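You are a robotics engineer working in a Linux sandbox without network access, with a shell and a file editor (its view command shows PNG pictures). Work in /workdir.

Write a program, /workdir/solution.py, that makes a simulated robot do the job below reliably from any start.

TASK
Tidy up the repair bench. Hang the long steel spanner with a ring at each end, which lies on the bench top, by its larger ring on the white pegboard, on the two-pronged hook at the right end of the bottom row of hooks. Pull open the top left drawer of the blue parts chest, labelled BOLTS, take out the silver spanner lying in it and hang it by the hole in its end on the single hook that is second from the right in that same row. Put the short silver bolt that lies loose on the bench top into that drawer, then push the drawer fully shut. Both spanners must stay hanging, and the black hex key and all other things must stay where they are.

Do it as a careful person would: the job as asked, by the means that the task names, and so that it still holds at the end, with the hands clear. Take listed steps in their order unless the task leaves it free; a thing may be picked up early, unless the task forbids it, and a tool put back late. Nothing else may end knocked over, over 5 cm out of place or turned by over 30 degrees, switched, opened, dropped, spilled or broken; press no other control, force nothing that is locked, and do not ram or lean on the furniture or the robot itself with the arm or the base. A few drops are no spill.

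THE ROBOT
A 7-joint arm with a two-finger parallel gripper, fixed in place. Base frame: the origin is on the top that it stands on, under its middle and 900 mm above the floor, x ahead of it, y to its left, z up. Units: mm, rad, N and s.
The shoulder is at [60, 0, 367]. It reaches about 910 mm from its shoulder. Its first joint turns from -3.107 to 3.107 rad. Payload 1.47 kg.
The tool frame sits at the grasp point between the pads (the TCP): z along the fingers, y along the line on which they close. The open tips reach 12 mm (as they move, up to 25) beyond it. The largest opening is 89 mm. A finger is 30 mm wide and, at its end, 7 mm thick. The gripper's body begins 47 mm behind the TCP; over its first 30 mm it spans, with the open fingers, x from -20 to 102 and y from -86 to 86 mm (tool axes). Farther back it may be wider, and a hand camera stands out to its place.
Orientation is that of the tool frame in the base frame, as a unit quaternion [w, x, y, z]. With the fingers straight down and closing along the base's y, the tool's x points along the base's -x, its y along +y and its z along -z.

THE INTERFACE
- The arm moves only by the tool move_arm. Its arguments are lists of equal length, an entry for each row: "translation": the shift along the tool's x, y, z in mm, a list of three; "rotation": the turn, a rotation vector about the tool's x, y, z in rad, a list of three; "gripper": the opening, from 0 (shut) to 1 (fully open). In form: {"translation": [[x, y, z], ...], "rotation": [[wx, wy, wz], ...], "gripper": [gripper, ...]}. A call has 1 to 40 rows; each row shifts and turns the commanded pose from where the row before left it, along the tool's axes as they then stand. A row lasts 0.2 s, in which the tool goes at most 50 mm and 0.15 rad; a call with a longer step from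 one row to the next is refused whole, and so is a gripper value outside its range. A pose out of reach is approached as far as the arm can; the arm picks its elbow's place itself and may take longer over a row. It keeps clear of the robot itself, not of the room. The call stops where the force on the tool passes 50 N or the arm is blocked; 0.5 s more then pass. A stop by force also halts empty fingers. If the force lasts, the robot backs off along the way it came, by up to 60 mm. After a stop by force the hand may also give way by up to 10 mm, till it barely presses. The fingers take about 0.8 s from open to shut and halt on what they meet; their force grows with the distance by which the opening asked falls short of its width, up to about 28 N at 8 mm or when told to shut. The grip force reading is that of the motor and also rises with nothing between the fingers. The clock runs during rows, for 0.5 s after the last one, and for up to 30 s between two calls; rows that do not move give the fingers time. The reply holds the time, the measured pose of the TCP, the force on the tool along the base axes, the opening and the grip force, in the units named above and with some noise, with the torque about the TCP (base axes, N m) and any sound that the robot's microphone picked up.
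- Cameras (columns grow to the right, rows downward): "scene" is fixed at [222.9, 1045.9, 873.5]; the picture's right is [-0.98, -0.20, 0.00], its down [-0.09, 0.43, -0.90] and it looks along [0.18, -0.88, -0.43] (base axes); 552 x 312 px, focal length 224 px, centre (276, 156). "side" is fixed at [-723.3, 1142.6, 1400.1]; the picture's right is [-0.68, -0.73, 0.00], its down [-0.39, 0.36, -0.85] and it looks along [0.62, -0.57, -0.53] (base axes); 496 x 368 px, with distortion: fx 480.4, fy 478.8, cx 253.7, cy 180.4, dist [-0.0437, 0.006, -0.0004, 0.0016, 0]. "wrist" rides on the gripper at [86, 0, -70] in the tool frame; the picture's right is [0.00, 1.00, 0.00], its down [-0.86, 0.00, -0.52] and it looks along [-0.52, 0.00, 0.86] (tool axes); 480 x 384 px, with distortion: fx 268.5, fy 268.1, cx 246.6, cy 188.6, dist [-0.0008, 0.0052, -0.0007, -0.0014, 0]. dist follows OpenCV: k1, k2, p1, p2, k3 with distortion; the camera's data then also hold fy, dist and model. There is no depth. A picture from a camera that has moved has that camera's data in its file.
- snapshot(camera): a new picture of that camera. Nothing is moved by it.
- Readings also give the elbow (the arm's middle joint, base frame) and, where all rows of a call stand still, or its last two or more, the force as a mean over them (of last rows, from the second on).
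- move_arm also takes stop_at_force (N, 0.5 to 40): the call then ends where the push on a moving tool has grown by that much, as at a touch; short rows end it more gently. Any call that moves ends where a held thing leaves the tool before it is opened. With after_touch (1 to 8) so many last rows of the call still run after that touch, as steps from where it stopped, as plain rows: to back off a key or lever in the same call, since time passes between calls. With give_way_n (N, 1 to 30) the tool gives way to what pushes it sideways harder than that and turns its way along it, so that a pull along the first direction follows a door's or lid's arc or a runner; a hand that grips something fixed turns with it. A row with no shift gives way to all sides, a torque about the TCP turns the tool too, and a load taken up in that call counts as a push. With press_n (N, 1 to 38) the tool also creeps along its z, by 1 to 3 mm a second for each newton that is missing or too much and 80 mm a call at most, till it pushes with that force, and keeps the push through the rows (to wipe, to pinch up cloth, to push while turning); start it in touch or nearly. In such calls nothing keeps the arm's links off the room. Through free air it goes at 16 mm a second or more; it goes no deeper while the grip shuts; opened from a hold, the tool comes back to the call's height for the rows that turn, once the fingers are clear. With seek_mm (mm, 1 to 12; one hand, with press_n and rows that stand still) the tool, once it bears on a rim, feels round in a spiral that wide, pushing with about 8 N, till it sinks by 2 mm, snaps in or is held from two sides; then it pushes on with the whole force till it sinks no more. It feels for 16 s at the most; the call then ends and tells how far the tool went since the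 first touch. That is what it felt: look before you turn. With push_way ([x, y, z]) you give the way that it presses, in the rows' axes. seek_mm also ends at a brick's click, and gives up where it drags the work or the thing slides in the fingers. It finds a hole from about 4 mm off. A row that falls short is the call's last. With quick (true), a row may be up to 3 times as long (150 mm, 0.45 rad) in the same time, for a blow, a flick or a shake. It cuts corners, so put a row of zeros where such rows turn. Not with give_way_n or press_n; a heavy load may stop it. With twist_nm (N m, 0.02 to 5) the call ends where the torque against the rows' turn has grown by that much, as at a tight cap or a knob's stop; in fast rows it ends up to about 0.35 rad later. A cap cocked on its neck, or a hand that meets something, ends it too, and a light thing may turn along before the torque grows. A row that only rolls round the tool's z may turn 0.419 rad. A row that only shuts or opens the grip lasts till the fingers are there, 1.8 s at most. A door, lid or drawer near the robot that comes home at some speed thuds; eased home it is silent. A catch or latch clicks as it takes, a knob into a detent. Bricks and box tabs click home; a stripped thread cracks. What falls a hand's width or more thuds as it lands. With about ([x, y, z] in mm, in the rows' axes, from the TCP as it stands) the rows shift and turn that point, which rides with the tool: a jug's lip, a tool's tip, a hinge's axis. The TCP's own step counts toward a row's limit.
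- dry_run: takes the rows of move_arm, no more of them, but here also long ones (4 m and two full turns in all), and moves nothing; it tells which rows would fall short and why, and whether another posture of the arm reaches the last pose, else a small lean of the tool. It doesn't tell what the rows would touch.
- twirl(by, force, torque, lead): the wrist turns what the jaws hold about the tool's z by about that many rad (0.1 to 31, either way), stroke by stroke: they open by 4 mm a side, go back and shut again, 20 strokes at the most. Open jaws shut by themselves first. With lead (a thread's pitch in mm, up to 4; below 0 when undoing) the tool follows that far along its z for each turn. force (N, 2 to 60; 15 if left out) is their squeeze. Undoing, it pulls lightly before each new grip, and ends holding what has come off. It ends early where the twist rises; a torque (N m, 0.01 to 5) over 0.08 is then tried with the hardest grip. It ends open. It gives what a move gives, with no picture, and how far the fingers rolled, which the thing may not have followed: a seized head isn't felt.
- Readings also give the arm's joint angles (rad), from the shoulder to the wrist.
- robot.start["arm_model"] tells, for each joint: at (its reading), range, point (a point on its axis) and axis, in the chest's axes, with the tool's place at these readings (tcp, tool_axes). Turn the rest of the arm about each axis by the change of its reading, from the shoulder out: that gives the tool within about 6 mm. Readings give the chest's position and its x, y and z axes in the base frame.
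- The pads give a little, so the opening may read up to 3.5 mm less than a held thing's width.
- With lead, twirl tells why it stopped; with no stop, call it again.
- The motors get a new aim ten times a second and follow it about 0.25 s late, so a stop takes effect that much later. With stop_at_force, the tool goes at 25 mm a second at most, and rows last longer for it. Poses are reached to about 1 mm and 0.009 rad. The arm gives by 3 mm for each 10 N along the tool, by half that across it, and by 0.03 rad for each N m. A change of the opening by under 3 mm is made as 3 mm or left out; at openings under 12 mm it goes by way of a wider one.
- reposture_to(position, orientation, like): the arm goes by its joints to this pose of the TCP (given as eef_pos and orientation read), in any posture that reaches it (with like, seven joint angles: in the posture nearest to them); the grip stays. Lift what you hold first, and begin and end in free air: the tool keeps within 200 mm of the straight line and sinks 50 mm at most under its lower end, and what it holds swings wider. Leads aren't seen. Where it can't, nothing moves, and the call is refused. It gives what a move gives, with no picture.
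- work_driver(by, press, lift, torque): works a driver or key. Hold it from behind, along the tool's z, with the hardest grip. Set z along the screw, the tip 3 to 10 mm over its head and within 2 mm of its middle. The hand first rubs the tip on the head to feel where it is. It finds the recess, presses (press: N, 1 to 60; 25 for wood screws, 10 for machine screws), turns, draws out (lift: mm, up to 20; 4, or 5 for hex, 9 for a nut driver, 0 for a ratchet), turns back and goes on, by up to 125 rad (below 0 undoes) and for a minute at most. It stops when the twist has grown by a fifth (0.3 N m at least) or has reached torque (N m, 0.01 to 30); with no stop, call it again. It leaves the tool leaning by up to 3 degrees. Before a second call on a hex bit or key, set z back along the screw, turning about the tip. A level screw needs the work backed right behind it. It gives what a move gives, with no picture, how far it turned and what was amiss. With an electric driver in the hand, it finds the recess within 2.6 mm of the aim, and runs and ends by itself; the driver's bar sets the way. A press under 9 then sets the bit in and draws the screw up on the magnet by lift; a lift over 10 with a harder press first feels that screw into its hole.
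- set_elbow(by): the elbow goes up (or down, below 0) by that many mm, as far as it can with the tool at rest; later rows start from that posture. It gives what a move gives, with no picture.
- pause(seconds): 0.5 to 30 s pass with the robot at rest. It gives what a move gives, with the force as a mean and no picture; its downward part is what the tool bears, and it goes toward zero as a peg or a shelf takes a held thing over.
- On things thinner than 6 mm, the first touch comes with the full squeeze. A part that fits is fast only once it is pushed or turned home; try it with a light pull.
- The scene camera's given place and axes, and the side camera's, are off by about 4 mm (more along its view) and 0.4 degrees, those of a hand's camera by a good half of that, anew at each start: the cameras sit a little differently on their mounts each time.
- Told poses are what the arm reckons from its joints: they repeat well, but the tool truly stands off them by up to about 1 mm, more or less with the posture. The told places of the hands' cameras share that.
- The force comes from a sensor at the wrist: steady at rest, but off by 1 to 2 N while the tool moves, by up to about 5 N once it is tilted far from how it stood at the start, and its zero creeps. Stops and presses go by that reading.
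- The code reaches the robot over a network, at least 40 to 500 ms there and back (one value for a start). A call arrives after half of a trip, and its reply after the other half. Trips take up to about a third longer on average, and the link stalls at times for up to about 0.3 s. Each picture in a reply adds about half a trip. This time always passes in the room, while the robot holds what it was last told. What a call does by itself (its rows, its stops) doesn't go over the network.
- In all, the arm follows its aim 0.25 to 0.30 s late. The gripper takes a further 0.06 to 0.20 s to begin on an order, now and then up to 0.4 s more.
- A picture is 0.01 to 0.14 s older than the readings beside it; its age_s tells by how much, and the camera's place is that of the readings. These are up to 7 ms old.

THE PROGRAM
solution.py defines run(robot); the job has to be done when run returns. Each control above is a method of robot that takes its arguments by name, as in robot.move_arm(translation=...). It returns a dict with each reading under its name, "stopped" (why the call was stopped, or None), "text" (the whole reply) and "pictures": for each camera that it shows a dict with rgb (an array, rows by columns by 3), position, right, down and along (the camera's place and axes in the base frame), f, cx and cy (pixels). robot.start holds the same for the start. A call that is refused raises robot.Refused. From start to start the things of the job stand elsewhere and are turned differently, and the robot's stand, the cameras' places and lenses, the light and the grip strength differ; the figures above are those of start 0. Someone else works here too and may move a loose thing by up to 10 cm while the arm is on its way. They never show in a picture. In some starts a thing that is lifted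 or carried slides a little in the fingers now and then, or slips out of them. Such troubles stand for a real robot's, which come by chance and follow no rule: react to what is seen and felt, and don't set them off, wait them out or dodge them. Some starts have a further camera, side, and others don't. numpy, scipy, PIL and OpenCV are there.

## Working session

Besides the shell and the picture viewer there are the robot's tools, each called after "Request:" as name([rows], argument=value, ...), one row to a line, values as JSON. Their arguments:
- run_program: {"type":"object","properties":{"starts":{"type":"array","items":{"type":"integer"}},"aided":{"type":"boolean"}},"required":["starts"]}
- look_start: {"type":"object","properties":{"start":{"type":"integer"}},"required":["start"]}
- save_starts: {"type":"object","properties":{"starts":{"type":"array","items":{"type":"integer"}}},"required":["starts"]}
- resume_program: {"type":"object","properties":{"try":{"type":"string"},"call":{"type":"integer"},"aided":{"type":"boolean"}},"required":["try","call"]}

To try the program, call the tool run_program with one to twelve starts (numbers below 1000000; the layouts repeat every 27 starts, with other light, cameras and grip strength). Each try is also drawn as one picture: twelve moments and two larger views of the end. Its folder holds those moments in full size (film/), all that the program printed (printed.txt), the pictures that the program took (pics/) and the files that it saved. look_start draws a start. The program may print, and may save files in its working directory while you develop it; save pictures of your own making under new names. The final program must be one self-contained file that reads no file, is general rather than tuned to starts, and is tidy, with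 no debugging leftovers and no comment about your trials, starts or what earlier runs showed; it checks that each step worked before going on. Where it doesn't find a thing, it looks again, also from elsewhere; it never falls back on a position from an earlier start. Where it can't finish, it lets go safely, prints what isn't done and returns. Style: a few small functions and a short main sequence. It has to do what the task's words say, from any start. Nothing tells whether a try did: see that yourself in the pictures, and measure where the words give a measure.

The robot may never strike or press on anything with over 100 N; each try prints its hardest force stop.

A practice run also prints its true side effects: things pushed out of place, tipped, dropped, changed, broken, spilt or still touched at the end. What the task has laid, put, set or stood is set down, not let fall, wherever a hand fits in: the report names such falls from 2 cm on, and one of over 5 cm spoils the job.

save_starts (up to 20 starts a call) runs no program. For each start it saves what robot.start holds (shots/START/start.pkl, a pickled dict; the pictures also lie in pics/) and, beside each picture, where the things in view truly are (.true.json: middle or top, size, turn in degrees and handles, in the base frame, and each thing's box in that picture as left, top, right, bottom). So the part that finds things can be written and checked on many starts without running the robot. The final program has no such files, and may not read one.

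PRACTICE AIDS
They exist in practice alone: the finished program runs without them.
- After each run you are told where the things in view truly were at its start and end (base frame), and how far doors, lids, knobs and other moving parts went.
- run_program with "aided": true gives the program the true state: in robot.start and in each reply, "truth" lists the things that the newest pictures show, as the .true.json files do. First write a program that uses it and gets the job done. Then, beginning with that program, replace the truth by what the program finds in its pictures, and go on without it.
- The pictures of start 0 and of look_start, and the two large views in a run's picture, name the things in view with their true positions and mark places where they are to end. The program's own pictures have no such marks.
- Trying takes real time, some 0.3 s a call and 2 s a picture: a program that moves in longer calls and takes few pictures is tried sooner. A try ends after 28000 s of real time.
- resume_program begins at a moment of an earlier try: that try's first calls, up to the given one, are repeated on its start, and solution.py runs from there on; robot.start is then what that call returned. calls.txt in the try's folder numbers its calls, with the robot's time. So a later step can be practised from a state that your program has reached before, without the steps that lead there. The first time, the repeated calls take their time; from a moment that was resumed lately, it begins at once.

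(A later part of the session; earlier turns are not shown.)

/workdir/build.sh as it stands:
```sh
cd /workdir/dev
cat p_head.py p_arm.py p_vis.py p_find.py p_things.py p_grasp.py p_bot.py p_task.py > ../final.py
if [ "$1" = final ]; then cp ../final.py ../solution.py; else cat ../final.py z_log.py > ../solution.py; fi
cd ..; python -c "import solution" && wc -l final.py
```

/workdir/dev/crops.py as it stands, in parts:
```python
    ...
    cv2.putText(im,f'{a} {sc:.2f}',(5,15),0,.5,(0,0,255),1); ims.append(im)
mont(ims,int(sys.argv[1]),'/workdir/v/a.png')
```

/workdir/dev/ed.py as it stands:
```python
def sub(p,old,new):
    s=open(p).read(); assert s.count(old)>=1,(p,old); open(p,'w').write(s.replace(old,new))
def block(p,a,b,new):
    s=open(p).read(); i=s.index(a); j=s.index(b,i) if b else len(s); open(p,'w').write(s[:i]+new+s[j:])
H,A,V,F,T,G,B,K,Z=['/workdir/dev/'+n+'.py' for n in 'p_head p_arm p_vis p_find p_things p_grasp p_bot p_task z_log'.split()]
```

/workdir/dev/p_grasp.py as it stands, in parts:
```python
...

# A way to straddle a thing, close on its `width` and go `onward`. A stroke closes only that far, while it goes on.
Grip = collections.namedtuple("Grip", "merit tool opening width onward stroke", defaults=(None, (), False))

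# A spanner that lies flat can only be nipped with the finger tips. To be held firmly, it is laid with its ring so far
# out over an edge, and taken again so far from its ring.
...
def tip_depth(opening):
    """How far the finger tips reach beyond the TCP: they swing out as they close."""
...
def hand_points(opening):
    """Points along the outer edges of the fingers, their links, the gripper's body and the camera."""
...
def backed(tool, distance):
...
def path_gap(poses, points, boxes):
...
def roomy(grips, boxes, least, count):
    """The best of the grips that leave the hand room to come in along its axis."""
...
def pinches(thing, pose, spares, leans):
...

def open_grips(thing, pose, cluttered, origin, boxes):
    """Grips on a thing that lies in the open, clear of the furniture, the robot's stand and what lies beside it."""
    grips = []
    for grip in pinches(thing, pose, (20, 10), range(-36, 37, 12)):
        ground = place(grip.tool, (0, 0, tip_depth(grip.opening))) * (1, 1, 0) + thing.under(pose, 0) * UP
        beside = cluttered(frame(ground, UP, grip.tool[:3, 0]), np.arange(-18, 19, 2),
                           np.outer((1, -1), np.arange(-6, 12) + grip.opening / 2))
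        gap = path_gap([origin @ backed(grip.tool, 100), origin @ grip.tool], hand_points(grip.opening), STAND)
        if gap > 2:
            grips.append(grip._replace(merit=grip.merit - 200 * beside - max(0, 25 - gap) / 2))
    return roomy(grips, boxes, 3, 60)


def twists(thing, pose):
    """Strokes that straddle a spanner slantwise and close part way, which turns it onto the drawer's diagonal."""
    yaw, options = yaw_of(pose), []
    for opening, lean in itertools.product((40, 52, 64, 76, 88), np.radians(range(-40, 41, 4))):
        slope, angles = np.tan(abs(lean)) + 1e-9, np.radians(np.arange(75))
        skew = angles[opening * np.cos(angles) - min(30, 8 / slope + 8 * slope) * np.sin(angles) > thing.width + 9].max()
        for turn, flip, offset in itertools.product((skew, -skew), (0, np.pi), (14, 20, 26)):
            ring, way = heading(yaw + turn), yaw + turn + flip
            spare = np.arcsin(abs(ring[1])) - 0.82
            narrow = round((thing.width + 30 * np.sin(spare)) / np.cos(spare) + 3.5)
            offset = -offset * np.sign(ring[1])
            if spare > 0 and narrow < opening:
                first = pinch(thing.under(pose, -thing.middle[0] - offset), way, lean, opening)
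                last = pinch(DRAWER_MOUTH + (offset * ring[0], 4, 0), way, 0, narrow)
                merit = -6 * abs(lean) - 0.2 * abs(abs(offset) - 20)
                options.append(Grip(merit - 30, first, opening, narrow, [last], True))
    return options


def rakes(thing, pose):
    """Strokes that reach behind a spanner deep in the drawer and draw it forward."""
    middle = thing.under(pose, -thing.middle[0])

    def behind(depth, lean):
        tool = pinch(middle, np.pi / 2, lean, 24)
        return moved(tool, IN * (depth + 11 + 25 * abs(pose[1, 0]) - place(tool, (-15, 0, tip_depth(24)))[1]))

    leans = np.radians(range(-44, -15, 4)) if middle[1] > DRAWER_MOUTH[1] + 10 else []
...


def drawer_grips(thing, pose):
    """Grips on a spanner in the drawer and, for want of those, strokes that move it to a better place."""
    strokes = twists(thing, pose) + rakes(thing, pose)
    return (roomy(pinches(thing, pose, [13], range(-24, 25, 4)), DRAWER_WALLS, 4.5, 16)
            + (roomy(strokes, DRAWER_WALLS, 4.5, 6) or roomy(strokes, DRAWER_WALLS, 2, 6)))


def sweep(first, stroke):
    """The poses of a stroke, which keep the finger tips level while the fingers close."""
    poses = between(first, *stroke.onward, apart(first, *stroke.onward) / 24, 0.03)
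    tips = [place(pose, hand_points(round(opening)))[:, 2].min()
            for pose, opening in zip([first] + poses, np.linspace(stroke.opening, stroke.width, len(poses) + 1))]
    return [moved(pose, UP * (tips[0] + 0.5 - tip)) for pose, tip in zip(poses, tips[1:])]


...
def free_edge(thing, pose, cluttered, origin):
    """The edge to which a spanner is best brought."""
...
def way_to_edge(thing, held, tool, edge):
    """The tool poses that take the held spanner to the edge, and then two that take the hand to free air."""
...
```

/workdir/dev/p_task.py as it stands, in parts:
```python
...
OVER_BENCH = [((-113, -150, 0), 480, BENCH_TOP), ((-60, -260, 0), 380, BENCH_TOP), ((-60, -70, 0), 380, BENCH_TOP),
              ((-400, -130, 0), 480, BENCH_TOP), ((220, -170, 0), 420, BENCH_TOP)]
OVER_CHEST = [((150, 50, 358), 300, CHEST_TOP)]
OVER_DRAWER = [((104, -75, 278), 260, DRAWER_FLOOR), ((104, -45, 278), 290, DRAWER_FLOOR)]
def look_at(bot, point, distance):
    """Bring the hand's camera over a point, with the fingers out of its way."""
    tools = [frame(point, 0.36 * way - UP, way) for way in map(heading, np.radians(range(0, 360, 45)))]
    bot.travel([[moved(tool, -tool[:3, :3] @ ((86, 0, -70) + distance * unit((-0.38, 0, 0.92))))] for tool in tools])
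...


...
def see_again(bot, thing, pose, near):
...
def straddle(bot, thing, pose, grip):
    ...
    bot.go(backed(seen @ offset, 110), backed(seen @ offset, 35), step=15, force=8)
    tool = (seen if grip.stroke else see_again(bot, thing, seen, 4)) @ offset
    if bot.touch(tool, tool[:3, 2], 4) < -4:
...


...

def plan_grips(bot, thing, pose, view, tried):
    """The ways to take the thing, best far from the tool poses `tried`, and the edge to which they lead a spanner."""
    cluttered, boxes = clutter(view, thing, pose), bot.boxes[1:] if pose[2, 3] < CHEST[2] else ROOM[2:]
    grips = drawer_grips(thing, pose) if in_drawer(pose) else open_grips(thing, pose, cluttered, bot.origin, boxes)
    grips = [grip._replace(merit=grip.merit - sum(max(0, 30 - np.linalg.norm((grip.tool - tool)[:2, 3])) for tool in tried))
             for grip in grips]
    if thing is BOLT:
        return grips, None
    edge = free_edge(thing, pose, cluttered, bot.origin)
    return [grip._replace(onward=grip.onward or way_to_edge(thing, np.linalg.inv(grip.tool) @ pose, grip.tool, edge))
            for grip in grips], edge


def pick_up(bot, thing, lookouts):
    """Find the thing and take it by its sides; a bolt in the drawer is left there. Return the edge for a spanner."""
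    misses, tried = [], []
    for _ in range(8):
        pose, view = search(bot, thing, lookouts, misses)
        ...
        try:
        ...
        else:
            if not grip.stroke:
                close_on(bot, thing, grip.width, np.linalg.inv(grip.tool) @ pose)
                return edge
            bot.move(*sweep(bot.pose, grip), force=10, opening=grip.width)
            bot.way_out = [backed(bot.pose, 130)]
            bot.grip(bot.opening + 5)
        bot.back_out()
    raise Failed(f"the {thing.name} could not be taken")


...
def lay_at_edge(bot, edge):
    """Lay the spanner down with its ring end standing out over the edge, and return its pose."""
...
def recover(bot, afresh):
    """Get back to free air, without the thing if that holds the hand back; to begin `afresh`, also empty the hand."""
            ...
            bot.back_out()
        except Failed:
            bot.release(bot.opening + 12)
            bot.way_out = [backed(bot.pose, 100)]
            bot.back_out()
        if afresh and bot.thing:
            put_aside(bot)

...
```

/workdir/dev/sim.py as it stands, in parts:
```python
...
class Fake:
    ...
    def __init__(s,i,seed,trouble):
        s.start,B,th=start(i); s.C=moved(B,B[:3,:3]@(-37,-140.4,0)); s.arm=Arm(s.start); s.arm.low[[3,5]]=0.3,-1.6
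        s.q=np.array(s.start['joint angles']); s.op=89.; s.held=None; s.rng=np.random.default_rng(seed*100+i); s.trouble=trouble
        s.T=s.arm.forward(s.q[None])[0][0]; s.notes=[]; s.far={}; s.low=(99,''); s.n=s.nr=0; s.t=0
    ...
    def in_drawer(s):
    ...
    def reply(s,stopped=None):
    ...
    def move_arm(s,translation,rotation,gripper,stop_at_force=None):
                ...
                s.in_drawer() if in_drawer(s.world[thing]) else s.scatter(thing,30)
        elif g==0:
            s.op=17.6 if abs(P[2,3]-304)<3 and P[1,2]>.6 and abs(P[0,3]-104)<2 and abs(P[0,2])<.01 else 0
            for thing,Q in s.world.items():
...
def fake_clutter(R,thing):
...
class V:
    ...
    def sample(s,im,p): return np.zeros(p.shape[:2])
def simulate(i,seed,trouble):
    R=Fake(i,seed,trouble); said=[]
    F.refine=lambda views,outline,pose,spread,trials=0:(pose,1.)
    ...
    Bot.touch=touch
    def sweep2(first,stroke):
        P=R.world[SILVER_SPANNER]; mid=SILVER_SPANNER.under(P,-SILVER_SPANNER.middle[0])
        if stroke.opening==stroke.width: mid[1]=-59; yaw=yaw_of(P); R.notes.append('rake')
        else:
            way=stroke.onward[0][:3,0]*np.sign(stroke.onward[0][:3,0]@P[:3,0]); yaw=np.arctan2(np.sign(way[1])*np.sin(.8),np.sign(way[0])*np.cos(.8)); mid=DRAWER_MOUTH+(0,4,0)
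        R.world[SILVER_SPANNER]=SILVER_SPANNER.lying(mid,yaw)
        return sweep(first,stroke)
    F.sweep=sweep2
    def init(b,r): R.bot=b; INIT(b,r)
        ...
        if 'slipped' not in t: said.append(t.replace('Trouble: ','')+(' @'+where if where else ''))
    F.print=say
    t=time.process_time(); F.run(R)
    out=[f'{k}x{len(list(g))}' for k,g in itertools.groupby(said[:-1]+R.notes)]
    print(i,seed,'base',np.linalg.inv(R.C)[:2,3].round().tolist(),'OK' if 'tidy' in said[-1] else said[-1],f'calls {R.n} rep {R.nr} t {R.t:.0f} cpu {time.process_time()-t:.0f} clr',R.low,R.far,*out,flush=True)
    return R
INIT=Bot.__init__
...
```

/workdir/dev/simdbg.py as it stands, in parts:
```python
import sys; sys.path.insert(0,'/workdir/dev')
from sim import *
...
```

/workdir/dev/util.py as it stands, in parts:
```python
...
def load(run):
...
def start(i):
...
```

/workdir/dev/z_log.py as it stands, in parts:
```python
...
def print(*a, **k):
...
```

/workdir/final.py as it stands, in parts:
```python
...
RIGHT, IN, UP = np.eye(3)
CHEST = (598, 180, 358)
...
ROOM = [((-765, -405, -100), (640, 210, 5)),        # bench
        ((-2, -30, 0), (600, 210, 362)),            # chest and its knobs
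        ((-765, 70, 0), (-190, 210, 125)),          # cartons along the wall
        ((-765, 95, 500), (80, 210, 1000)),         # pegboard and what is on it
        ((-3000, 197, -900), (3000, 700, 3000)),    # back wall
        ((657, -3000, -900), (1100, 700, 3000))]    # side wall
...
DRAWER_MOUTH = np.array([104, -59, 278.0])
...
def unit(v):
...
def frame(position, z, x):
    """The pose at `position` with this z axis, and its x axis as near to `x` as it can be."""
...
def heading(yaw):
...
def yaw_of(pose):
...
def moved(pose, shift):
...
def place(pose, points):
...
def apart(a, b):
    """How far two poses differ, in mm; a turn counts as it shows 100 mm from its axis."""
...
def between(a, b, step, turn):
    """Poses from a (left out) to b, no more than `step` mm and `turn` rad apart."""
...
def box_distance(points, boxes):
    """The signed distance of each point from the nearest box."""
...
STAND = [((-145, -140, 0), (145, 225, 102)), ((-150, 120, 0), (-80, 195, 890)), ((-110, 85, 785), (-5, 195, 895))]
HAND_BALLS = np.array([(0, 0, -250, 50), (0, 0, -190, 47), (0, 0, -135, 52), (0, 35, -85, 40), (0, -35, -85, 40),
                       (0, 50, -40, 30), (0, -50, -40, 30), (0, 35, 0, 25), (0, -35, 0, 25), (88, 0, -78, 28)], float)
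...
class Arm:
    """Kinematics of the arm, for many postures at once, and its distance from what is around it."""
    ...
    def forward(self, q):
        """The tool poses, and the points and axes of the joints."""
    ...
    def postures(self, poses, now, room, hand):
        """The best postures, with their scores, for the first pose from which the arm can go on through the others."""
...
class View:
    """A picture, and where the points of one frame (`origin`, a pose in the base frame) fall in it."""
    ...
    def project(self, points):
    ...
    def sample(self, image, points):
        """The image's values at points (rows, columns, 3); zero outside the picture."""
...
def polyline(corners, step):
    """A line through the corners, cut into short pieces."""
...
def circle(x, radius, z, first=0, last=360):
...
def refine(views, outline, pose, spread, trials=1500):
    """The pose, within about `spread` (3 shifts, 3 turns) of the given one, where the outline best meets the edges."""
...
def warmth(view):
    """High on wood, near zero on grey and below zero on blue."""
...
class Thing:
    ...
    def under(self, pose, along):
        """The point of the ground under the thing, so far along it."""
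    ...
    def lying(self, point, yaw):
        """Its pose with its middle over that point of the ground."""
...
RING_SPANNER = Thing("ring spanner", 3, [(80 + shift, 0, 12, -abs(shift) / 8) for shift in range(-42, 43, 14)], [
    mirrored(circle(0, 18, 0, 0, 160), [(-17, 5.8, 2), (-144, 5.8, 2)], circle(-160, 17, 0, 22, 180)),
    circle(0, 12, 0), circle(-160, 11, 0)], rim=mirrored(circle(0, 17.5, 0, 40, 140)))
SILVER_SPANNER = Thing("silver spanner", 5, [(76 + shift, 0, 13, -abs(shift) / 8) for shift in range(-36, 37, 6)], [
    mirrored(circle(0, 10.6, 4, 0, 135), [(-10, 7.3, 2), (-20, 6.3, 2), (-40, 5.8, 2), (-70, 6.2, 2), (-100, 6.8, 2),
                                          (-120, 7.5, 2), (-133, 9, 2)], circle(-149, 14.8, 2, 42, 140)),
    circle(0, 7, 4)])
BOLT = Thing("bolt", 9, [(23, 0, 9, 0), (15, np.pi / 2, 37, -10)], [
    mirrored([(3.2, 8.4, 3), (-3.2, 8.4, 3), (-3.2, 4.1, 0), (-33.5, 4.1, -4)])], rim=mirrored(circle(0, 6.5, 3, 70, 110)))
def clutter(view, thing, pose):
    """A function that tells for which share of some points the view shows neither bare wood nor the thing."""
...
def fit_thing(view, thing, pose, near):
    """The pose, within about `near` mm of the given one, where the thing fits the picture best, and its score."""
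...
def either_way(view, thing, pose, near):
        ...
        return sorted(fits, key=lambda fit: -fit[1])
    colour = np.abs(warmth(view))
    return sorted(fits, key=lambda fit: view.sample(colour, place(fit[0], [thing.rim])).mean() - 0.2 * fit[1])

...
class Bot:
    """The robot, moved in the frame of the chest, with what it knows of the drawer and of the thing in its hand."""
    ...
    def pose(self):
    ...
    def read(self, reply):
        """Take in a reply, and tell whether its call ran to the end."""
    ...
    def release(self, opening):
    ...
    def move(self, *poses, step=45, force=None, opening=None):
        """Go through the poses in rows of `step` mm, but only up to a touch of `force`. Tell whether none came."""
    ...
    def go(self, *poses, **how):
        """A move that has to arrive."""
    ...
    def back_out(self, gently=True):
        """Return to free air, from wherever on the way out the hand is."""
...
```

```bash
cd /workdir && cat > dev/t_flip2.py <<'E'
import sys,glob,pickle; sys.path.insert(0,'/workdir')
from final import *
np.set_printoptions(precision=2,suppress=True,linewidth=200)
def views(globs,name='19 mm ring spanner',thing=RING_SPANNER):
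    for run in sorted(sum((glob.glob('/workdir/runs/'+a) for a in globs),[])):
        try: S=pickle.load(open(run+'/log.pkl','rb'))
        except Exception: continue
        seen=set()
        for n,who,origin,tool,lens,r in S['views']:
            t=[t for t in r.get('truth',[]) if t['name']==name]
            if not t or not who.startswith(('search','straddle','see_again')): continue
            t=t[0]; c=place(np.linalg.inv(origin),t['centre'])
            if min(abs(c[2]-thing.rest-h) for h in (0,278,358))>2: continue
            pic=dict(r['pictures']['wrist']); pic['position']=pic['position']+tool[:3,:3]@lens
            v=View(pic,origin); P=thing.lying(c-thing.rest*UP,np.radians(t['yaw']-90)-yaw_of(origin))
            uv=v.project(place(P,[[0,0,0],2*thing.middle])); vis=((uv>8)&(uv<(472,376))).all(1)
            key=(who[:6],tuple(np.round(c/20)),tuple(np.round(v.eye/40)))
            if key in seen: continue
            seen.add(key); yield run.split('/')[-1],n,who,v,P,vis
if __name__=='__main__':
  thing=RING_SPANNER
  for run,n,who,v,P,vis in views(sys.argv[1:]):
    if who.startswith('see_again') and 'deeply' not in who: continue
    if not vis.any(): continue
    fits=[fit_thing(v,thing,s,6) for s in (P,P@frame(2*thing.middle,UP,-RIGHT))]
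    col=np.abs(warmth(v)); k=[v.sample(col,place(f[0],[thing.rim])).mean() for f in fits]
    m=(k[1]-.2*fits[1][1])-(k[0]-.2*fits[0][1])
    print(run,n,who[:9],vis.astype(int),'d %.0f'%np.linalg.norm(v.eye-place(P,thing.middle)),'s %.2f %.2f'%(fits[0][1],fits[1][1]),'rim %.3f'%(k[1]-k[0]),'m %.3f'%m,'WRONG'*bool(m<0))
E
python dev/t_flip2.py '01[3-7]_*' > /tmp/flip.txt; grep -c . /tmp/flip.txt; grep WRONG /tmp/flip.txt; grep straddle /tmp/flip.txt | awk '{print $1,$2,$4,$5,$7,$9,$10,$12,$14}' | column -c 200
```

```text
111
013_start0 10 straddle< [1 0] d 193 s 0.55 0.53 rim -0.050 m -0.046 WRONG
013_start11 28 search<pi [1 0] d 464 s 0.42 0.41 rim -0.292 m -0.290 WRONG
013_start11 30 search<pi [1 1] d 447 s 0.67 0.67 rim -0.080 m -0.081 WRONG
013_start11 33 straddle< [1 1] d 244 s 0.74 0.75 rim -0.078 m -0.079 WRONG
013_start11 36 straddle< [0 1] d 165 s 0.64 0.65 rim -0.020 m -0.022 WRONG
013_start20 23 search<pi [1 1] d 486 s 0.57 0.59 rim -0.061 m -0.065 WRONG
013_start20 28 straddle< [1 1] d 254 s 0.64 0.70 rim -0.121 m -0.133 WRONG
013_start20 31 straddle< [1 1] d 176 s 0.68 0.72 rim -0.144 m -0.154 WRONG
013_start20 37 search<pi [1 1] d 497 s 0.57 0.59 rim -0.067 m -0.071 WRONG
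013_start21 46 straddle< [1 1] d 246 s 0.68 0.70 rim -0.121 m -0.126 WRONG
013_start21 61 straddle< [1 1] d 252 s 0.69 0.75 rim -0.023 m -0.034 WRONG
013_start21 64 straddle< [1 1] d 167 s 0.70 0.74 rim -0.030 m -0.039 WRONG
016_start28 39 search<pi [1 1] d 501 s 0.65 0.65 rim -0.046 m -0.046 WRONG
016_start28 51 search<pi [1 1] d 386 s 0.70 0.68 rim -0.047 m -0.044 WRONG
016_start28 55 search<pi [1 1] d 473 s 0.67 0.65 rim -0.037 m -0.032 WRONG
016_start28 57 search<pi [1 1] d 674 s 0.18 0.12 rim -0.053 m -0.041 WRONG
016_start29 27 see_again [1 0] d 194 s 0.22 0.21 rim -0.102 m -0.100 WRONG
016_start29 51 see_again [1 0] d 166 s 0.41 0.39 rim -0.012 m -0.009 WRONG
017_start28 2 search<<m [1 1] d 501 s 0.65 0.63 rim -0.054 m -0.049 WRONG
017_start28 16 search<<m [1 1] d 497 s 0.65 0.65 rim -0.012 m -0.012 WRONG
017_start28 28 search<<m [1 1] d 495 s 0.68 0.66 rim -0.019 m -0.015 WRONGbash: column: command not found
```

```bash
cd /workdir && grep straddle /tmp/flip.txt | awk '{print $1,$2,$4,$5,$7,$9,$10,$12,$14}' | paste - - ; cat > /tmp/a.py <<'E'
import sys; sys.path.insert(0,'/workdir/dev')
from t_flip2 import *
thing=RING_SPANNER; tiles=[]
for run,n,who,v,P,vis in views(['01[3-7]_*']):
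    if not who.startswith('straddle') or not vis.all(): continue
    P=fit_thing(v,thing,P,6)[0]
    g=np.arange(-26,26,.4); row=[]
    for x in (0,-160):
        im=v.sample(v.rgb,place(P,np.dstack([*np.meshgrid(g+x,g),np.zeros((len(g),len(g)))])))[...,::-1].copy()
        row.append(np.uint8(np.clip(im*1.3,0,255)))
    im=np.hstack(row+[np.zeros((len(g),6,3),np.uint8)]); cv2.putText(im,f'{run} {n}',(2,12),0,.4,(0,255,0)); tiles.append(im)
while len(tiles)%5: tiles.append(tiles[0]*0)
cv2.imwrite('/workdir/v/a.png',np.vstack([np.hstack(tiles[i:i+5]) for i in range(0,len(tiles),5)]))
E
python /tmp/a.py
```

```text
013_start0 7 [1 1] 245 0.65 0.67 0.127 0.123	013_start0 10 [1 0] 193 0.55 0.53 -0.050 -0.046
013_start0 16 [1 1] 243 0.66 0.63 0.129 0.137	013_start0 19 [1 1] 165 0.67 0.62 0.137 0.146
013_start1 14 [1 1] 252 0.68 0.64 0.111 0.119	013_start1 17 [1 1] 174 0.69 0.66 0.124 0.130
013_start1 32 [1 1] 246 0.72 0.71 0.056 0.057	013_start1 35 [1 1] 164 0.75 0.74 0.080 0.082
013_start11 10 [1 1] 255 0.71 0.67 0.129 0.135	013_start11 13 [1 1] 175 0.73 0.70 0.109 0.115
013_start11 33 [1 1] 244 0.74 0.75 -0.078 -0.079	013_start11 36 [0 1] 165 0.64 0.65 -0.020 -0.022
013_start12 14 [1 1] 247 0.73 0.67 0.139 0.150	013_start12 17 [1 1] 166 0.71 0.70 0.138 0.140
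013_start20 8 [1 1] 246 0.63 0.63 0.139 0.139	013_start20 11 [1 1] 167 0.66 0.62 0.164 0.172
013_start20 28 [1 1] 254 0.64 0.70 -0.121 -0.133	013_start20 31 [1 1] 176 0.68 0.72 -0.144 -0.154
013_start21 12 [1 1] 248 0.70 0.68 0.130 0.134	013_start21 15 [1 1] 166 0.70 0.66 0.159 0.168
013_start21 46 [1 1] 246 0.68 0.70 -0.121 -0.126	013_start21 61 [1 1] 252 0.69 0.75 -0.023 -0.034
013_start21 64 [1 1] 167 0.70 0.74 -0.030 -0.039	013_start4 14 [1 1] 246 0.70 0.69 0.122 0.123
013_start4 17 [1 1] 164 0.73 0.72 0.133 0.136	013_start9 10 [1 1] 253 0.72 0.68 0.122 0.130
013_start9 13 [1 1] 170 0.74 0.73 0.102 0.104	014_start20 8 [1 1] 241 0.65 0.64 0.146 0.148
014_start20 11 [1 1] 155 0.64 0.63 0.104 0.106	014_start21 12 [1 1] 240 0.72 0.70 0.126 0.129
014_start21 15 [1 1] 155 0.65 0.63 0.168 0.172	014_start21 28 [1 1] 239 0.65 0.62 0.198 0.204
014_start21 31 [1 1] 156 0.68 0.65 0.168 0.175	015_start0 7 [1 1] 239 0.66 0.65 0.115 0.117
015_start0 35 [1 1] 238 0.62 0.60 0.234 0.239	015_start0 62 [1 1] 239 0.65 0.63 0.123 0.128
015_start20 8 [1 1] 238 0.64 0.63 0.119 0.122	015_start21 8 [1 1] 240 0.64 0.64 0.194 0.194
015_start9 9 [1 1] 242 0.66 0.65 0.182 0.184	016_start28 10 [1 1] 236 0.68 0.63 0.182 0.192
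016_start29 9 [1 1] 236 0.65 0.63 0.140 0.144	016_start29 36 [1 1] 241 0.64 0.60 0.184 0.192
016_start30 8 [1 1] 237 0.65 0.64 0.139 0.141	016_start31 8 [1 1] 238 0.69 0.68 0.177 0.180
016_start32 8 [1 1] 237 0.62 0.60 0.147 0.152	016_start38 9 [1 1] 238 0.65 0.65 0.166 0.167
016_start39 8 [1 1] 240 0.68 0.63 0.181 0.190	016_start42 9 [1 1] 240 0.67 0.65 0.184 0.188
```

View /workdir/v/a.png

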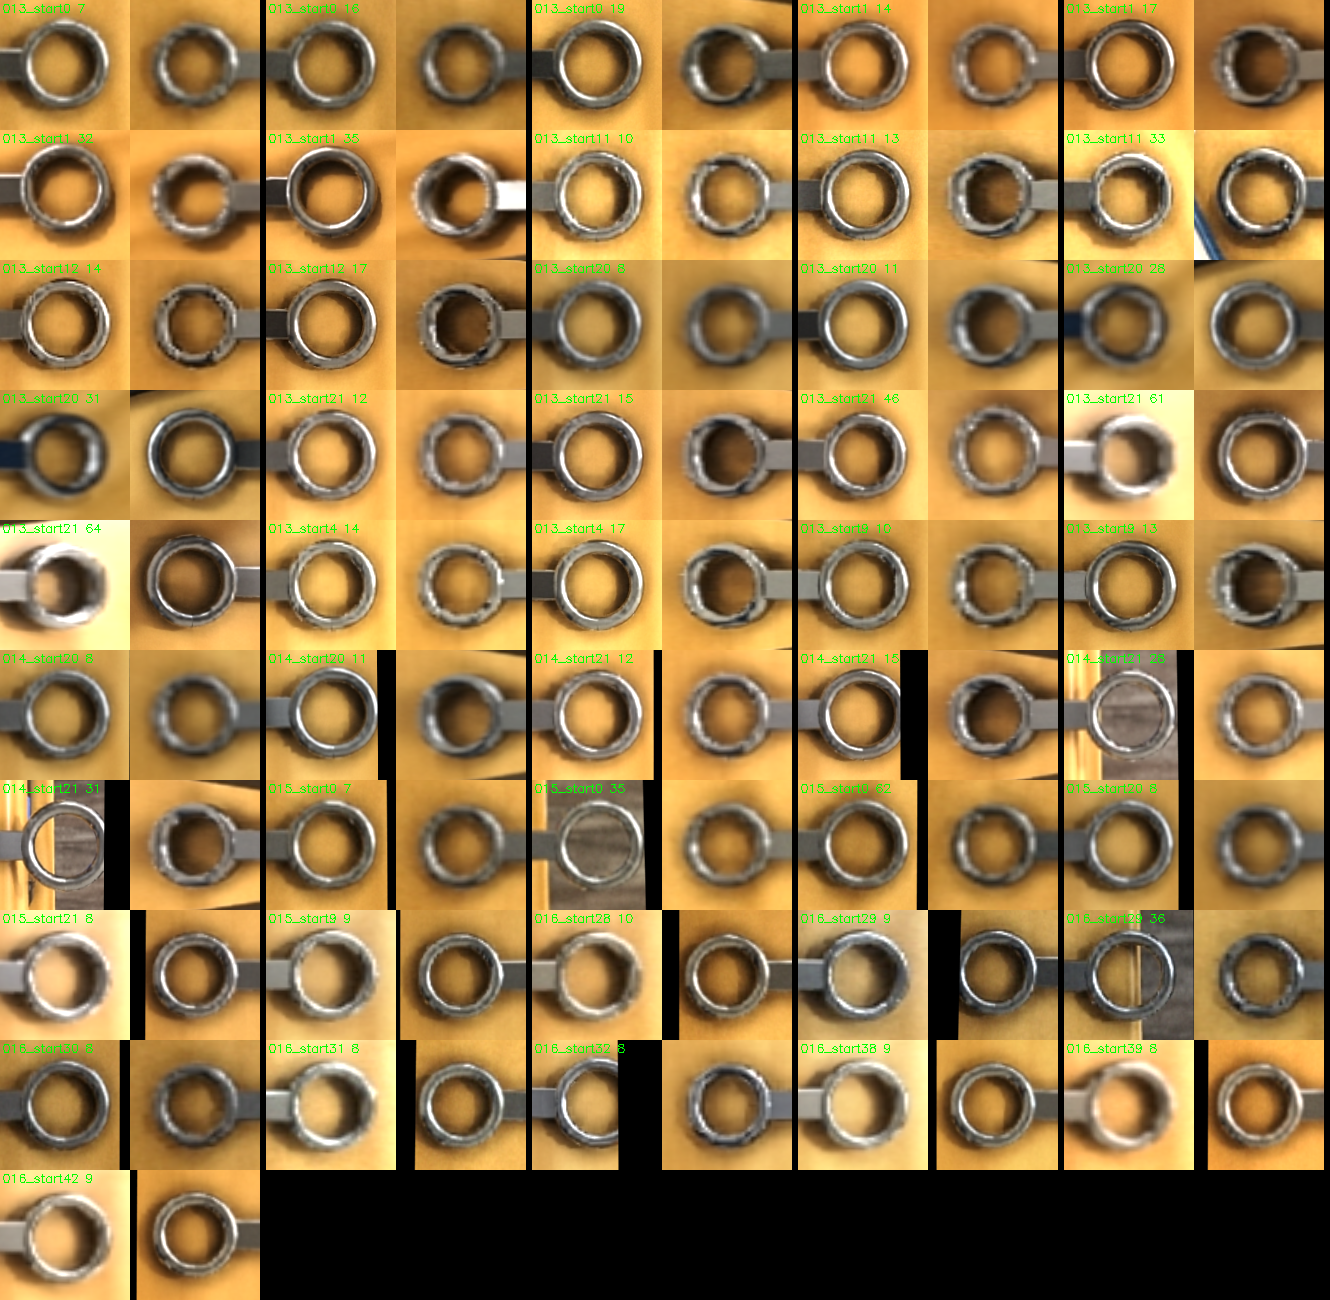

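```bash
cd /workdir && grep see_again /tmp/flip.txt | awk '{print $1,$2,$4,$5,$7,$9,$10,$12,$14}' | paste - - ; cat > /tmp/a.py <<'E'
import sys; sys.path.insert(0,'/workdir/dev')
from t_flip2 import *
thing=RING_SPANNER; tiles=[]
for run,n,who,v,P,vis in views(['01[3-7]_*']):
    if not 'deeply' in who: continue
    P=fit_thing(v,thing,P,6)[0]
    out=[]
    for k in (1.06,1.03,1,.97,.94,.91,.88):
        pcs=np.concatenate([polyline(circle(0,18*k,0,-150,150),2),polyline(circle(0,12*k,0),2)])
        out.append(refine([v],lambda *_:pcs,P,(2,2,0,0,0,0),200)[1])
    print(run,n,np.array(out))
E
python /tmp/a.py
```

```text
015_start0 22 [1 1] 170 0.55 0.51 0.147 0.155	015_start0 52 [1 1] 168 0.57 0.52 0.125 0.135
015_start20 23 [1 1] 170 0.55 0.50 0.133 0.142	015_start21 26 [1 1] 171 0.62 0.59 0.181 0.187
015_start9 29 [1 1] 175 0.66 0.68 0.213 0.208	016_start28 28 [1 1] 167 0.58 0.52 0.106 0.117
016_start29 27 [1 0] 194 0.22 0.21 -0.102 -0.100	016_start29 51 [1 0] 166 0.41 0.39 -0.012 -0.009
016_start30 23 [1 1] 168 0.58 0.52 0.130 0.141	016_start31 26 [1 1] 168 0.58 0.55 0.163 0.170
016_start32 23 [1 1] 171 0.65 0.61 0.208 0.215	016_start38 27 [1 1] 169 0.59 0.54 0.104 0.114
016_start39 26 [1 1] 171 0.57 0.54 0.144 0.152	016_start42 27 [1 1] 170 0.58 0.55 0.144 0.151
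015_start0 22 [0.5  0.58 0.54 0.52 0.47 0.55 0.53]
015_start0 52 [0.53 0.64 0.61 0.57 0.52 0.57 0.51]
015_start20 23 [0.5  0.61 0.58 0.54 0.51 0.55 0.52]
015_start21 26 [0.57 0.66 0.63 0.6  0.52 0.6  0.55]
015_start9 29 [0.56 0.65 0.59 0.63 0.53 0.54 0.56]
016_start28 28 [0.57 0.66 0.62 0.61 0.51 0.55 0.51]
016_start29 27 [0.53 0.58 0.58 0.58 0.54 0.59 0.56]
016_start29 51 [0.57 0.62 0.57 0.57 0.56 0.64 0.59]
016_start30 23 [0.52 0.62 0.61 0.57 0.52 0.6  0.57]
016_start31 26 [0.56 0.66 0.64 0.59 0.53 0.58 0.58]
016_start32 23 [0.59 0.68 0.65 0.61 0.53 0.61 0.62]
016_start38 27 [0.54 0.63 0.59 0.58 0.48 0.57 0.52]
016_start39 26 [0.51 0.61 0.58 0.53 0.49 0.5  0.45]
016_start42 27 [0.52 0.62 0.57 0.57 0.5  0.56 0.52]
```

```bash
cd /workdir && cat > /tmp/a.py <<'E'
import sys; sys.path.insert(0,'/workdir/dev')
from t_flip2 import *
thing=RING_SPANNER; R=[]
for run,n,who,v,P,vis in views(['01[3-7]_*']):
    if not vis.all(): continue
    fits=[fit_thing(v,thing,s,6) for s in (P,P@frame(2*thing.middle,UP,-RIGHT))]
    col=np.abs(warmth(v)); k=sorted(v.sample(col,place(f[0],[thing.rim])).mean() for f in fits)
    R.append((who.startswith('search'),*k,np.median(col)))
R=np.array(R)
for s in (0,1): print(np.percentile(R[R[:,0]==s,1:],[5,25,50,75,95],axis=0).T)
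E
python /tmp/a.py
```

```text
[[0.07 0.12 0.17 0.21 0.26]
 [0.2  0.29 0.33 0.35 0.4 ]
 [0.13 0.38 0.41 0.44 0.46]]
[[0.12 0.23 0.25 0.31 0.35]
 [0.28 0.3  0.33 0.36 0.38]
 [0.17 0.22 0.37 0.4  0.44]]
```

```bash
cd /workdir && python - <<'E'
exec(open('/workdir/dev/ed.py').read())
sub(T,"colour = np.abs(warmth(view))\n","colour = np.abs(warmth(view)) - 0.25\n")
block(G,"def open_grips(","def twists(",'''def drags(thing, pose, shift):
    """Strokes that press on a thing with the lowest edge of the shut finger tips, and draw it along."""
    options = []
    for along, way, (roll, lean) in itertools.product((0, -0.4, 0.4), COMPASS, np.radians(DRAG_SLANTS)):
        top = place(pose, thing.middle + (along * thing.reach, 0, 2))
        tool = frame(top, -UP * np.cos(lean) - way * np.sin(lean), way) @ frame((0, 0, 0), UP, heading(roll))
        tool = moved(tool, -tool[:3, :3] @ (heading(-roll) * (15, 7, 0) + tip_depth(0) * UP))
        options.append(Grip(5 * way @ unit(shift) - 15 * abs(along) - 5 * lean - 60, tool, 0, 0, [moved(tool, shift)], True))
    return options


def way_into_open(thing, pose, cluttered, boxes):
    """The shift that brings a thing nearer to the open middle of the top it lies on, and not onto anything else."""
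    ground = frame(thing.under(pose, -thing.middle[0]), UP, pose[:3, 0])
    goal = (OPEN_CHEST_TOP if pose[2, 3] > CHEST[2] else OPEN_BENCH) - ground[:3, 3]

    def cost(shift):
        path = [moved(pose, shift / 4), moved(pose, shift)]
        crossed = sum(cluttered(moved(ground, shift * share), np.arange(-1, 1, 0.03) * thing.reach, np.arange(-20, 21, 3))
                      for share in (0.4, 0.7, 1, 1.2))
        return np.linalg.norm(goal - shift) + 300 * crossed + 5 * max(0, 10 - path_gap(path, thing.loops[0], boxes))

    return min(70 * COMPASS, key=cost)


def open_grips(thing, pose, cluttered, origin, boxes):
    """Grips on a thing that lies in the open and, for want of those, drags; all clear of what stands and lies beside it."""
    def clear(grips):
        for grip in grips:
            ground = place(grip.tool, (0, 0, tip_depth(grip.opening))) * (1, 1, 0) + thing.under(pose, 0) * UP
            beside = cluttered(frame(ground, UP, grip.tool[:3, 0]), np.arange(-18, 19, 2),
                               np.outer((1, -1), np.arange(-6, 12) + grip.opening / 2))
            gap = path_gap(origin @ [backed(grip.tool, 100), grip.tool, *grip.onward], hand_points(grip.opening), STAND)
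            if gap > 2:
                yield grip._replace(merit=grip.merit - 200 * beside - max(0, 25 - gap) / 2)

    return (roomy(clear(pinches(thing, pose, (20, 10), range(-36, 37, 12))), boxes, 3, 60)
            + roomy(clear(drags(thing, pose, way_into_open(thing, pose, cluttered, boxes))), boxes, 3, 30))


''')
block(G,"def rakes(","def drawer_grips(","")
sub(G,"""    strokes = twists(thing, pose) + rakes(thing, pose)
""","""    strokes, depth = twists(thing, pose), place(pose, thing.middle)[1] - DRAWER_MOUTH[1]
    if depth > 10:
        strokes += drags(thing, pose, -depth * IN)
""")
sub(G,'''    """The poses of a stroke, which keep the finger tips level while the fingers close."""''','''    """The poses of a stroke, which keep the finger tips level while the fingers close. Shut ones press down."""''')
sub(G,"UP * (tips[0] + 0.5 - tip))","UP * (tips[0] - tip + (0.5 if stroke.width else -4)))")
sub(G,'''# A spanner that lies flat can only''','''# A thing that is out of reach is dragged toward an open place. The hand's roll and lean for that, in degrees.
OPEN_BENCH, OPEN_CHEST_TOP = np.array([-30, -220, 0]), np.array([110, 60, CHEST[2]])
DRAG_SLANTS = (0, 20), (0, 35), (90, 35), (-90, 35), (180, 35), (180, 50)
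COMPASS = np.array([heading(yaw) for yaw in np.radians(range(0, 360, 45))])

# A spanner that lies flat can only''')
sub(K,"for way in map(heading, np.radians(range(0, 360, 45)))]","for way in COMPASS]")
sub(K,"""            bot.move(*sweep(bot.pose, grip), force=10, opening=grip.width)
            bot.way_out = [backed(bot.pose, 130)]
            bot.grip(bot.opening + 5)
""","""            bot.move(*sweep(bot.pose, grip), force=10 if grip.width else 20, opening=grip.width)
            bot.way_out = [backed(bot.pose, 130)]
            if grip.width:
                bot.grip(bot.opening + 5)
""")
sub(K,"""    return [grip._replace(onward=grip.onward or way_to_edge(thing, np.linalg.inv(grip.tool) @ pose, grip.tool, edge))
            for grip in grips], edge
""","""    grips = [grip._replace(onward=grip.onward or way_to_edge(thing, np.linalg.inv(grip.tool) @ pose, grip.tool, edge))
             for grip in grips]
    return [g for g in grips if in_drawer(pose) or path_gap([g.tool, *g.onward], hand_points(g.width), boxes) > 2], edge
""")
E
sh build.sh
cat > dev/cover.py <<'E'
"""coverage: can a thing lying anywhere be picked up (with drags)? cover.py layout thing n seed"""
import sys; sys.path.insert(0,'/workdir/dev')
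from sim import *
import sim
def one(R,thing,P,drawer):
    bot=Bot.__new__(Bot); R.bot=bot
    bot.robot,bot.arm,bot.origin,bot.drawer,bot.way_out,bot.thing,bot.held,bot.taken,bot.lens=R,Arm(R.start),R.C,drawer,[],None,None,None,np.zeros(3)
    R.q=np.array(R.start['joint angles']); R.T=R.arm.forward(R.q[None])[0][0]; R.op=89; R.held=None; bot.read(R.reply()); bot.asked=89; R.notes=[]; R.said.clear(); R.low=(99,'')
    R.world={thing:P}
    bot.go(moved(bot.pose, IN * min(0, -60 - bot.pose[1, 3])))
    look={RING_SPANNER:OVER_BENCH+OVER_CHEST,SILVER_SPANNER:OVER_DRAWER+OVER_CHEST+OVER_BENCH,BOLT:OVER_BENCH}[thing]
    for k in range(2):
        try:
            e=pick_up(bot,thing,look)
            if e: lay_at_edge(bot,e)
            return 'ok'
        except Failed as t: R.said.append(str(t)); recover(bot,True)
    return 'FAIL'
i=int(sys.argv[1]); thing={'r':RING_SPANNER,'s':SILVER_SPANNER,'b':BOLT}[sys.argv[2]]; rng=np.random.default_rng(int(sys.argv[4]))
R=sim.setup(i,0,0); drawer=0 if thing is RING_SPANNER else 120
for n in range(int(sys.argv[3])):
    while 1:
        top=thing is not BOLT and rng.random()<.15
        p=np.array([rng.uniform(10,200),rng.uniform(10,170),358]) if top else np.array([rng.uniform(-260,200),rng.uniform(-330,190),0])
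        P=thing.lying(p,rng.uniform(0,6.28)); X=place(P,thing.loops[0])
        if X[:,1].max()<195 and (top or box_distance(X,[((0,0,0),CHEST),ROOM[2]]).min()>0 and box_distance(place(R.C,X),STAND).min()>0): break
    t=time.process_time(); res=one(R,thing,P,drawer)
    print(i,sys.argv[2],p.round().astype(int).tolist(),round(np.degrees(yaw_of(P))),res,f'{time.process_time()-t:.0f}s',R.low[0],*[f'{k}x{len(list(g))}' for k,g in itertools.groupby(R.said+R.notes)],flush=True)
E
python - <<'E'
exec(open('/workdir/dev/ed.py').read())
S='/workdir/dev/sim.py'
sub(S,"def simulate(i,seed,trouble):\n    R=Fake(i,seed,trouble); said=[]","def setup(i,seed,trouble):\n    R=Fake(i,seed,trouble); said=R.said=[]")
sub(S,"    F.print=say\n","    F.print=say\n    return R\ndef simulate(i,seed,trouble):\n    R=setup(i,seed,trouble); said=R.said\n")
block(S,"    def sweep2(","    F.sweep=sweep2",'''    def sweep2(first,stroke):
        thing,P=min(R.world.items(),key=lambda e:np.linalg.norm(place(e[1],e[0].middle)-first[:3,3])); mid=thing.under(P,-thing.middle[0])
        if not stroke.width: mid=mid+.85*(stroke.onward[0]-stroke.tool)[:3,3]; yaw=yaw_of(P)+(0 if in_drawer(P) else R.rng.normal(0,.2)); R.notes.append('drag')
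        else:
            way=stroke.onward[0][:3,0]*np.sign(stroke.onward[0][:3,0]@P[:3,0]); yaw=np.arctan2(np.sign(way[1])*np.sin(.8),np.sign(way[0])*np.cos(.8)); mid=DRAWER_MOUTH+(0,4,0)
        R.world[thing]=thing.lying(mid,yaw); R.dragging=True
        return sweep(first,stroke)
''')
sub(S,"        elif g==0:\n","        elif g==0 and (s.op==0 or len(gripper)>1 or not any(np.linalg.norm(place(Q,t.middle)-P[:3,3])<90 for t,Q in s.world.items()) and P[2,3]<280): s.op=0\n        elif g==0:\n")
E
export OMP_NUM_THREADS=1 OPENBLAS_NUM_THREADS=1
(timeout 550 python dev/cover.py 1 r 25 1 > /tmp/c0.txt 2>&1 &) ; timeout 550 python dev/cover.py 0 s 25 1 > /tmp/c1.txt 2>&1; sleep 5; cut -c1-200 /tmp/c0.txt /tmp/c1.txt
```

```text
1283 final.py
1 r [177, -255, 0] -19 ok 7s 99
1 r [-247, 62, 0] -166 FAIL 30s 95 the arm found no way @travel<head_for<pick_upx4 the ring spanner was not foundx1 the arm found no way @travel<head_for<pick_upx4 the ring spanner was not foundx1
1 r [103, -172, 0] 163 ok 8s 90
1 r [87, 43, 358] 94 ok 10s 15
1 r [110, 83, 358] 22 ok 13s 10
1 r [-26, -64, 0] -89 ok 8s 54
1 r [109, -231, 0] 29 ok 7s 99
1 r [183, -252, 0] 174 ok 8s 99
1 r [-147, 70, 0] 76 FAIL 29s 25 the hand did not get where it shouldx1 the hand did not get where it should @go<back_out<travel<head_forx1 the hand did not get where it shouldx1 dragx2 short [ 1.82 -
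1 r [-114, 29, 0] 64 ok 32s 17 dragx1
1 r [130, 71, 358] -99 ok 13s 18
1 r [-103, -47, 0] 71 ok 40s 47 dragx2
1 r [-91, -273, 0] 73 ok 14s 55
1 r [103, 44, 358] 48 ok 11s 18
1 r [101, -177, 0] -83 ok 6s 99
1 r [130, -265, 0] -96 ok 6s 99
1 r [-79, -209, 0] -57 ok 6s 52
1 r [-85, -132, 0] -179 ok 16s 47
1 r [-56, -221, 0] -34 ok 6s 71
1 r [90, -316, 0] 161 ok 8s 96
1 r [-41, -264, 0] 80 ok 8s 99
1 r [-82, 82, 0] -142 FAIL 33s 22 the hand did not get where it shouldx1 the hand did not get where it should @go<back_out<travel<head_forx1 the hand did not get where it shouldx1 dragx2 short [ 1.91 
1 r [45, 118, 358] -155 ok 31s 18 dragx2
1 r [178, -250, 0] -176 ok 7s 99
1 r [146, 54, 358] 48 ok 13s 10
0 s [103, -172, 0] 163 ok 43s 13 dragx2
0 s [87, 43, 358] 94 ok 24s 18
0 s [-131, -78, 0] -7 ok 18s 19
0 s [186, -62, 0] 42 FAIL 111s 22 the arm found no way @travel<head_for<pick_upx4 the silver spanner was not foundx1 the arm found no way @travel<head_for<pick_upx4 the silver spanner was not foundx1
0 s [110, 83, 358] 22 ok 24s 17 dragx1
0 s [-26, -64, 0] -89 ok 53s 22 dragx3
0 s [109, -231, 0] 29 ok 56s 13 dragx2
0 s [-130, -218, 0] -130 ok 9s 22
0 s [-66, -23, 0] 9 ok 73s 19 dragx4
0 s [-147, 70, 0] 76 ok 17s 11
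0 s [-114, 29, 0] 64 ok 98s 21 dragx5
0 s [-257, -194, 0] 152 ok 12s 22
```

```bash
cd /workdir && python - <<'E'
exec(open('/workdir/dev/ed.py').read())
sub(G,"tool, 0, 0, [moved(tool, shift)], True))","tool, 0, 0, moved(tool, shift)))")
sub(G,"first, opening, narrow, [last], True))","first, opening, narrow, last))")
block(G,"# A way to straddle","\n# A thing that is out",'''# A way to straddle a thing, close on its `width` and go `onward`. A stroke closes only that far, on its way to an `end`.
Grip = collections.namedtuple("Grip", "merit tool opening width end onward", defaults=(None, None, ()))
''')
sub(G,"between(first, *stroke.onward, apart(first, *stroke.onward) / 24, 0.03)","between(first, stroke.end, apart(first, stroke.end) / 24, 0.03)")
sub(G,"origin @ [backed(grip.tool, 100), grip.tool, *grip.onward]","origin @ [backed(grip.tool, 100), grip.tool]")
sub(K,"(seen if grip.stroke else see_again(bot, thing, seen, 4))","(see_again(bot, thing, seen, 4) if grip.end is None else seen)")
sub(K,"if not grip.stroke:","if grip.end is None:")
block(K,"def plan_grips(","def pick_up(",'''def plan_grips(bot, thing, pose, view, tried):
    """The ways to take the thing, best far from the tool poses `tried`, and the edge to which they lead a spanner."""
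    cluttered, boxes = clutter(view, thing, pose), bot.boxes[1:] if pose[2, 3] < CHEST[2] else ROOM[2:]
    edge, grips = None if thing is BOLT else free_edge(thing, pose, cluttered, bot.origin), []
    for grip in drawer_grips(thing, pose) if in_drawer(pose) else open_grips(thing, pose, cluttered, bot.origin, boxes):
        if grip.end is not None:
            onward = [grip.end, backed(grip.end, 130)]
        else:
            onward = way_to_edge(thing, np.linalg.inv(grip.tool) @ pose, grip.tool, edge) if edge else [grip.tool]
        path, hand = np.array([grip.tool, *onward]), hand_points(grip.width)
        if in_drawer(pose) or min(path_gap(path, hand, boxes), path_gap(bot.origin @ path, hand, STAND)) > 2:
            repeat = sum(max(0, 30 - np.linalg.norm((grip.tool - tool)[:2, 3])) for tool in tried)
            grips.append(grip._replace(merit=grip.merit - repeat, onward=onward))
    return grips, edge


''')
sub(K,'''        except Failed:
            bot.release(bot.opening + 12)
            bot.way_out = [backed(bot.pose, 100)]
            bot.back_out()
''','''        except Failed:
            bot.way_out = []
            bot.release(bot.opening + 12)
            bot.move(backed(bot.pose, 100), step=25, force=15)
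''')
S='/workdir/dev/sim.py'
sub(S,"stroke.onward[0]","stroke.end")
E
sh build.sh
cat > /tmp/a.py <<'E'
import sys; sys.path.insert(0,'/workdir/dev')
from sim import *
import sim
i=int(sys.argv[1]); thing={'r':RING_SPANNER,'s':SILVER_SPANNER,'b':BOLT}[sys.argv[2]]
R=sim.setup(i,0,0); drawer=0 if thing is RING_SPANNER else 120
bot=Bot.__new__(Bot); R.bot=bot
bot.robot,bot.arm,bot.origin,bot.drawer,bot.way_out,bot.thing=R,Arm(R.start),R.C,drawer,[],None; bot.read(R.reply())
for x,y,yaw in eval(sys.argv[3]):
    P=thing.lying(np.array([x,y,0.]),np.radians(yaw)); R.world={thing:P}
    t=time.process_time(); cl=fake_clutter(R,thing); g0=open_grips(thing,P,cl,R.C,bot.boxes[1:]); t1=time.process_time()
    G,e=plan_grips(bot,thing,P,None,[]); t2=time.process_time()
    room=(np.linalg.inv(R.C),bot.boxes); pin=[g for g in G if g.end is None]
    a=sum(bool(bot.arm.postures(R.C@np.array([backed(g.tool,130),g.tool]),bot.joints,room,HAND_BALLS)) for g in pin); t3=time.process_time()
    b=sum(bool(bot.arm.postures(R.C@np.array([backed(g.tool,130),g.tool,*g.onward]),bot.joints,room,HAND_BALLS)) for g in pin)
    c=sum(bool(bot.arm.postures(R.C@np.array([backed(g.tool,130),g.tool,*g.onward]),bot.joints,room,HAND_BALLS)) for g in G if g.end is not None)
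    print(x,y,yaw,'pinches',sum(g.end is None for g in g0),'hand path ok',len(pin),'reach',a,'onward',b,'| drags',sum(g.end is not None for g in g0),len(G)-len(pin),c,'edge',e and (e.point,e.height),'t %.1f %.1f %.1f'%(t1-t,t2-t1,t3-t2))
E
export OMP_NUM_THREADS=1 OPENBLAS_NUM_THREADS=1
python /tmp/a.py 0 s '[(-66,-23,9),(-66,-90,9),(-50,-150,9),(-114,29,64),(-100,-40,64),(-80,-100,64),(109,-231,29),(186,-62,42)]' > /tmp/c0.txt &
python /tmp/a.py 1 r '[(-247,62,-166),(-147,70,76),(-82,82,-142),(-103,-47,71),(29,-56,-4)]'; wait; cat /tmp/c0.txt
```

```text
1285 final.py
-247 62 -166 pinches 0 hand path ok 0 reach 0 onward 0 | drags 0 0 0 edge ((-135, -404, 0), 140) t 0.8 1.6 0.0
-147 70 76 pinches 4 hand path ok 0 reach 0 onward 0 | drags 18 7 3 edge ((-135, -404, 0), 140) t 0.9 2.5 0.0
-82 82 -142 pinches 60 hand path ok 53 reach 21 onward 0 | drags 22 9 3 edge ((-90, -404, 0), 35) t 1.2 4.6 5.9
-103 -47 71 pinches 60 hand path ok 60 reach 37 onward 0 | drags 30 28 12 edge ((-105, -404, 0), 140) t 1.1 5.6 6.4
29 -56 -4 pinches 0 hand path ok 0 reach 0 onward 0 | drags 30 30 22 edge ((0, -404, 0), 35) t 1.0 2.0 0.0
-66 -23 9 pinches 60 hand path ok 60 reach 15 onward 0 | drags 30 30 12 edge ((-60, -404, 0), 35) t 1.5 4.8 6.6
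-66 -90 9 pinches 60 hand path ok 60 reach 0 onward 0 | drags 30 30 14 edge ((-60, -404, 0), 35) t 1.6 4.8 5.3
-50 -150 9 pinches 60 hand path ok 60 reach 0 onward 0 | drags 30 30 17 edge ((-45, -404, 0), 35) t 1.6 4.6 5.4
-114 29 64 pinches 60 hand path ok 60 reach 0 onward 0 | drags 30 24 5 edge ((-120, -404, 0), 35) t 1.6 5.7 5.3
-100 -40 64 pinches 60 hand path ok 60 reach 0 onward 0 | drags 30 30 11 edge ((-105, -404, 0), 35) t 1.6 5.4 5.7
-80 -100 64 pinches 60 hand path ok 60 reach 0 onward 0 | drags 30 27 8 edge ((-75, -404, 0), 35) t 1.7 5.2 5.2
109 -231 29 pinches 60 hand path ok 60 reach 28 onward 0 | drags 30 30 19 edge ((0, -404, 0), 35) t 1.3 3.8 5.4
186 -62 42 pinches 36 hand path ok 36 reach 0 onward 0 | drags 26 17 0 edge ((0, -404, 0), 35) t 1.3 3.6 2.7
```

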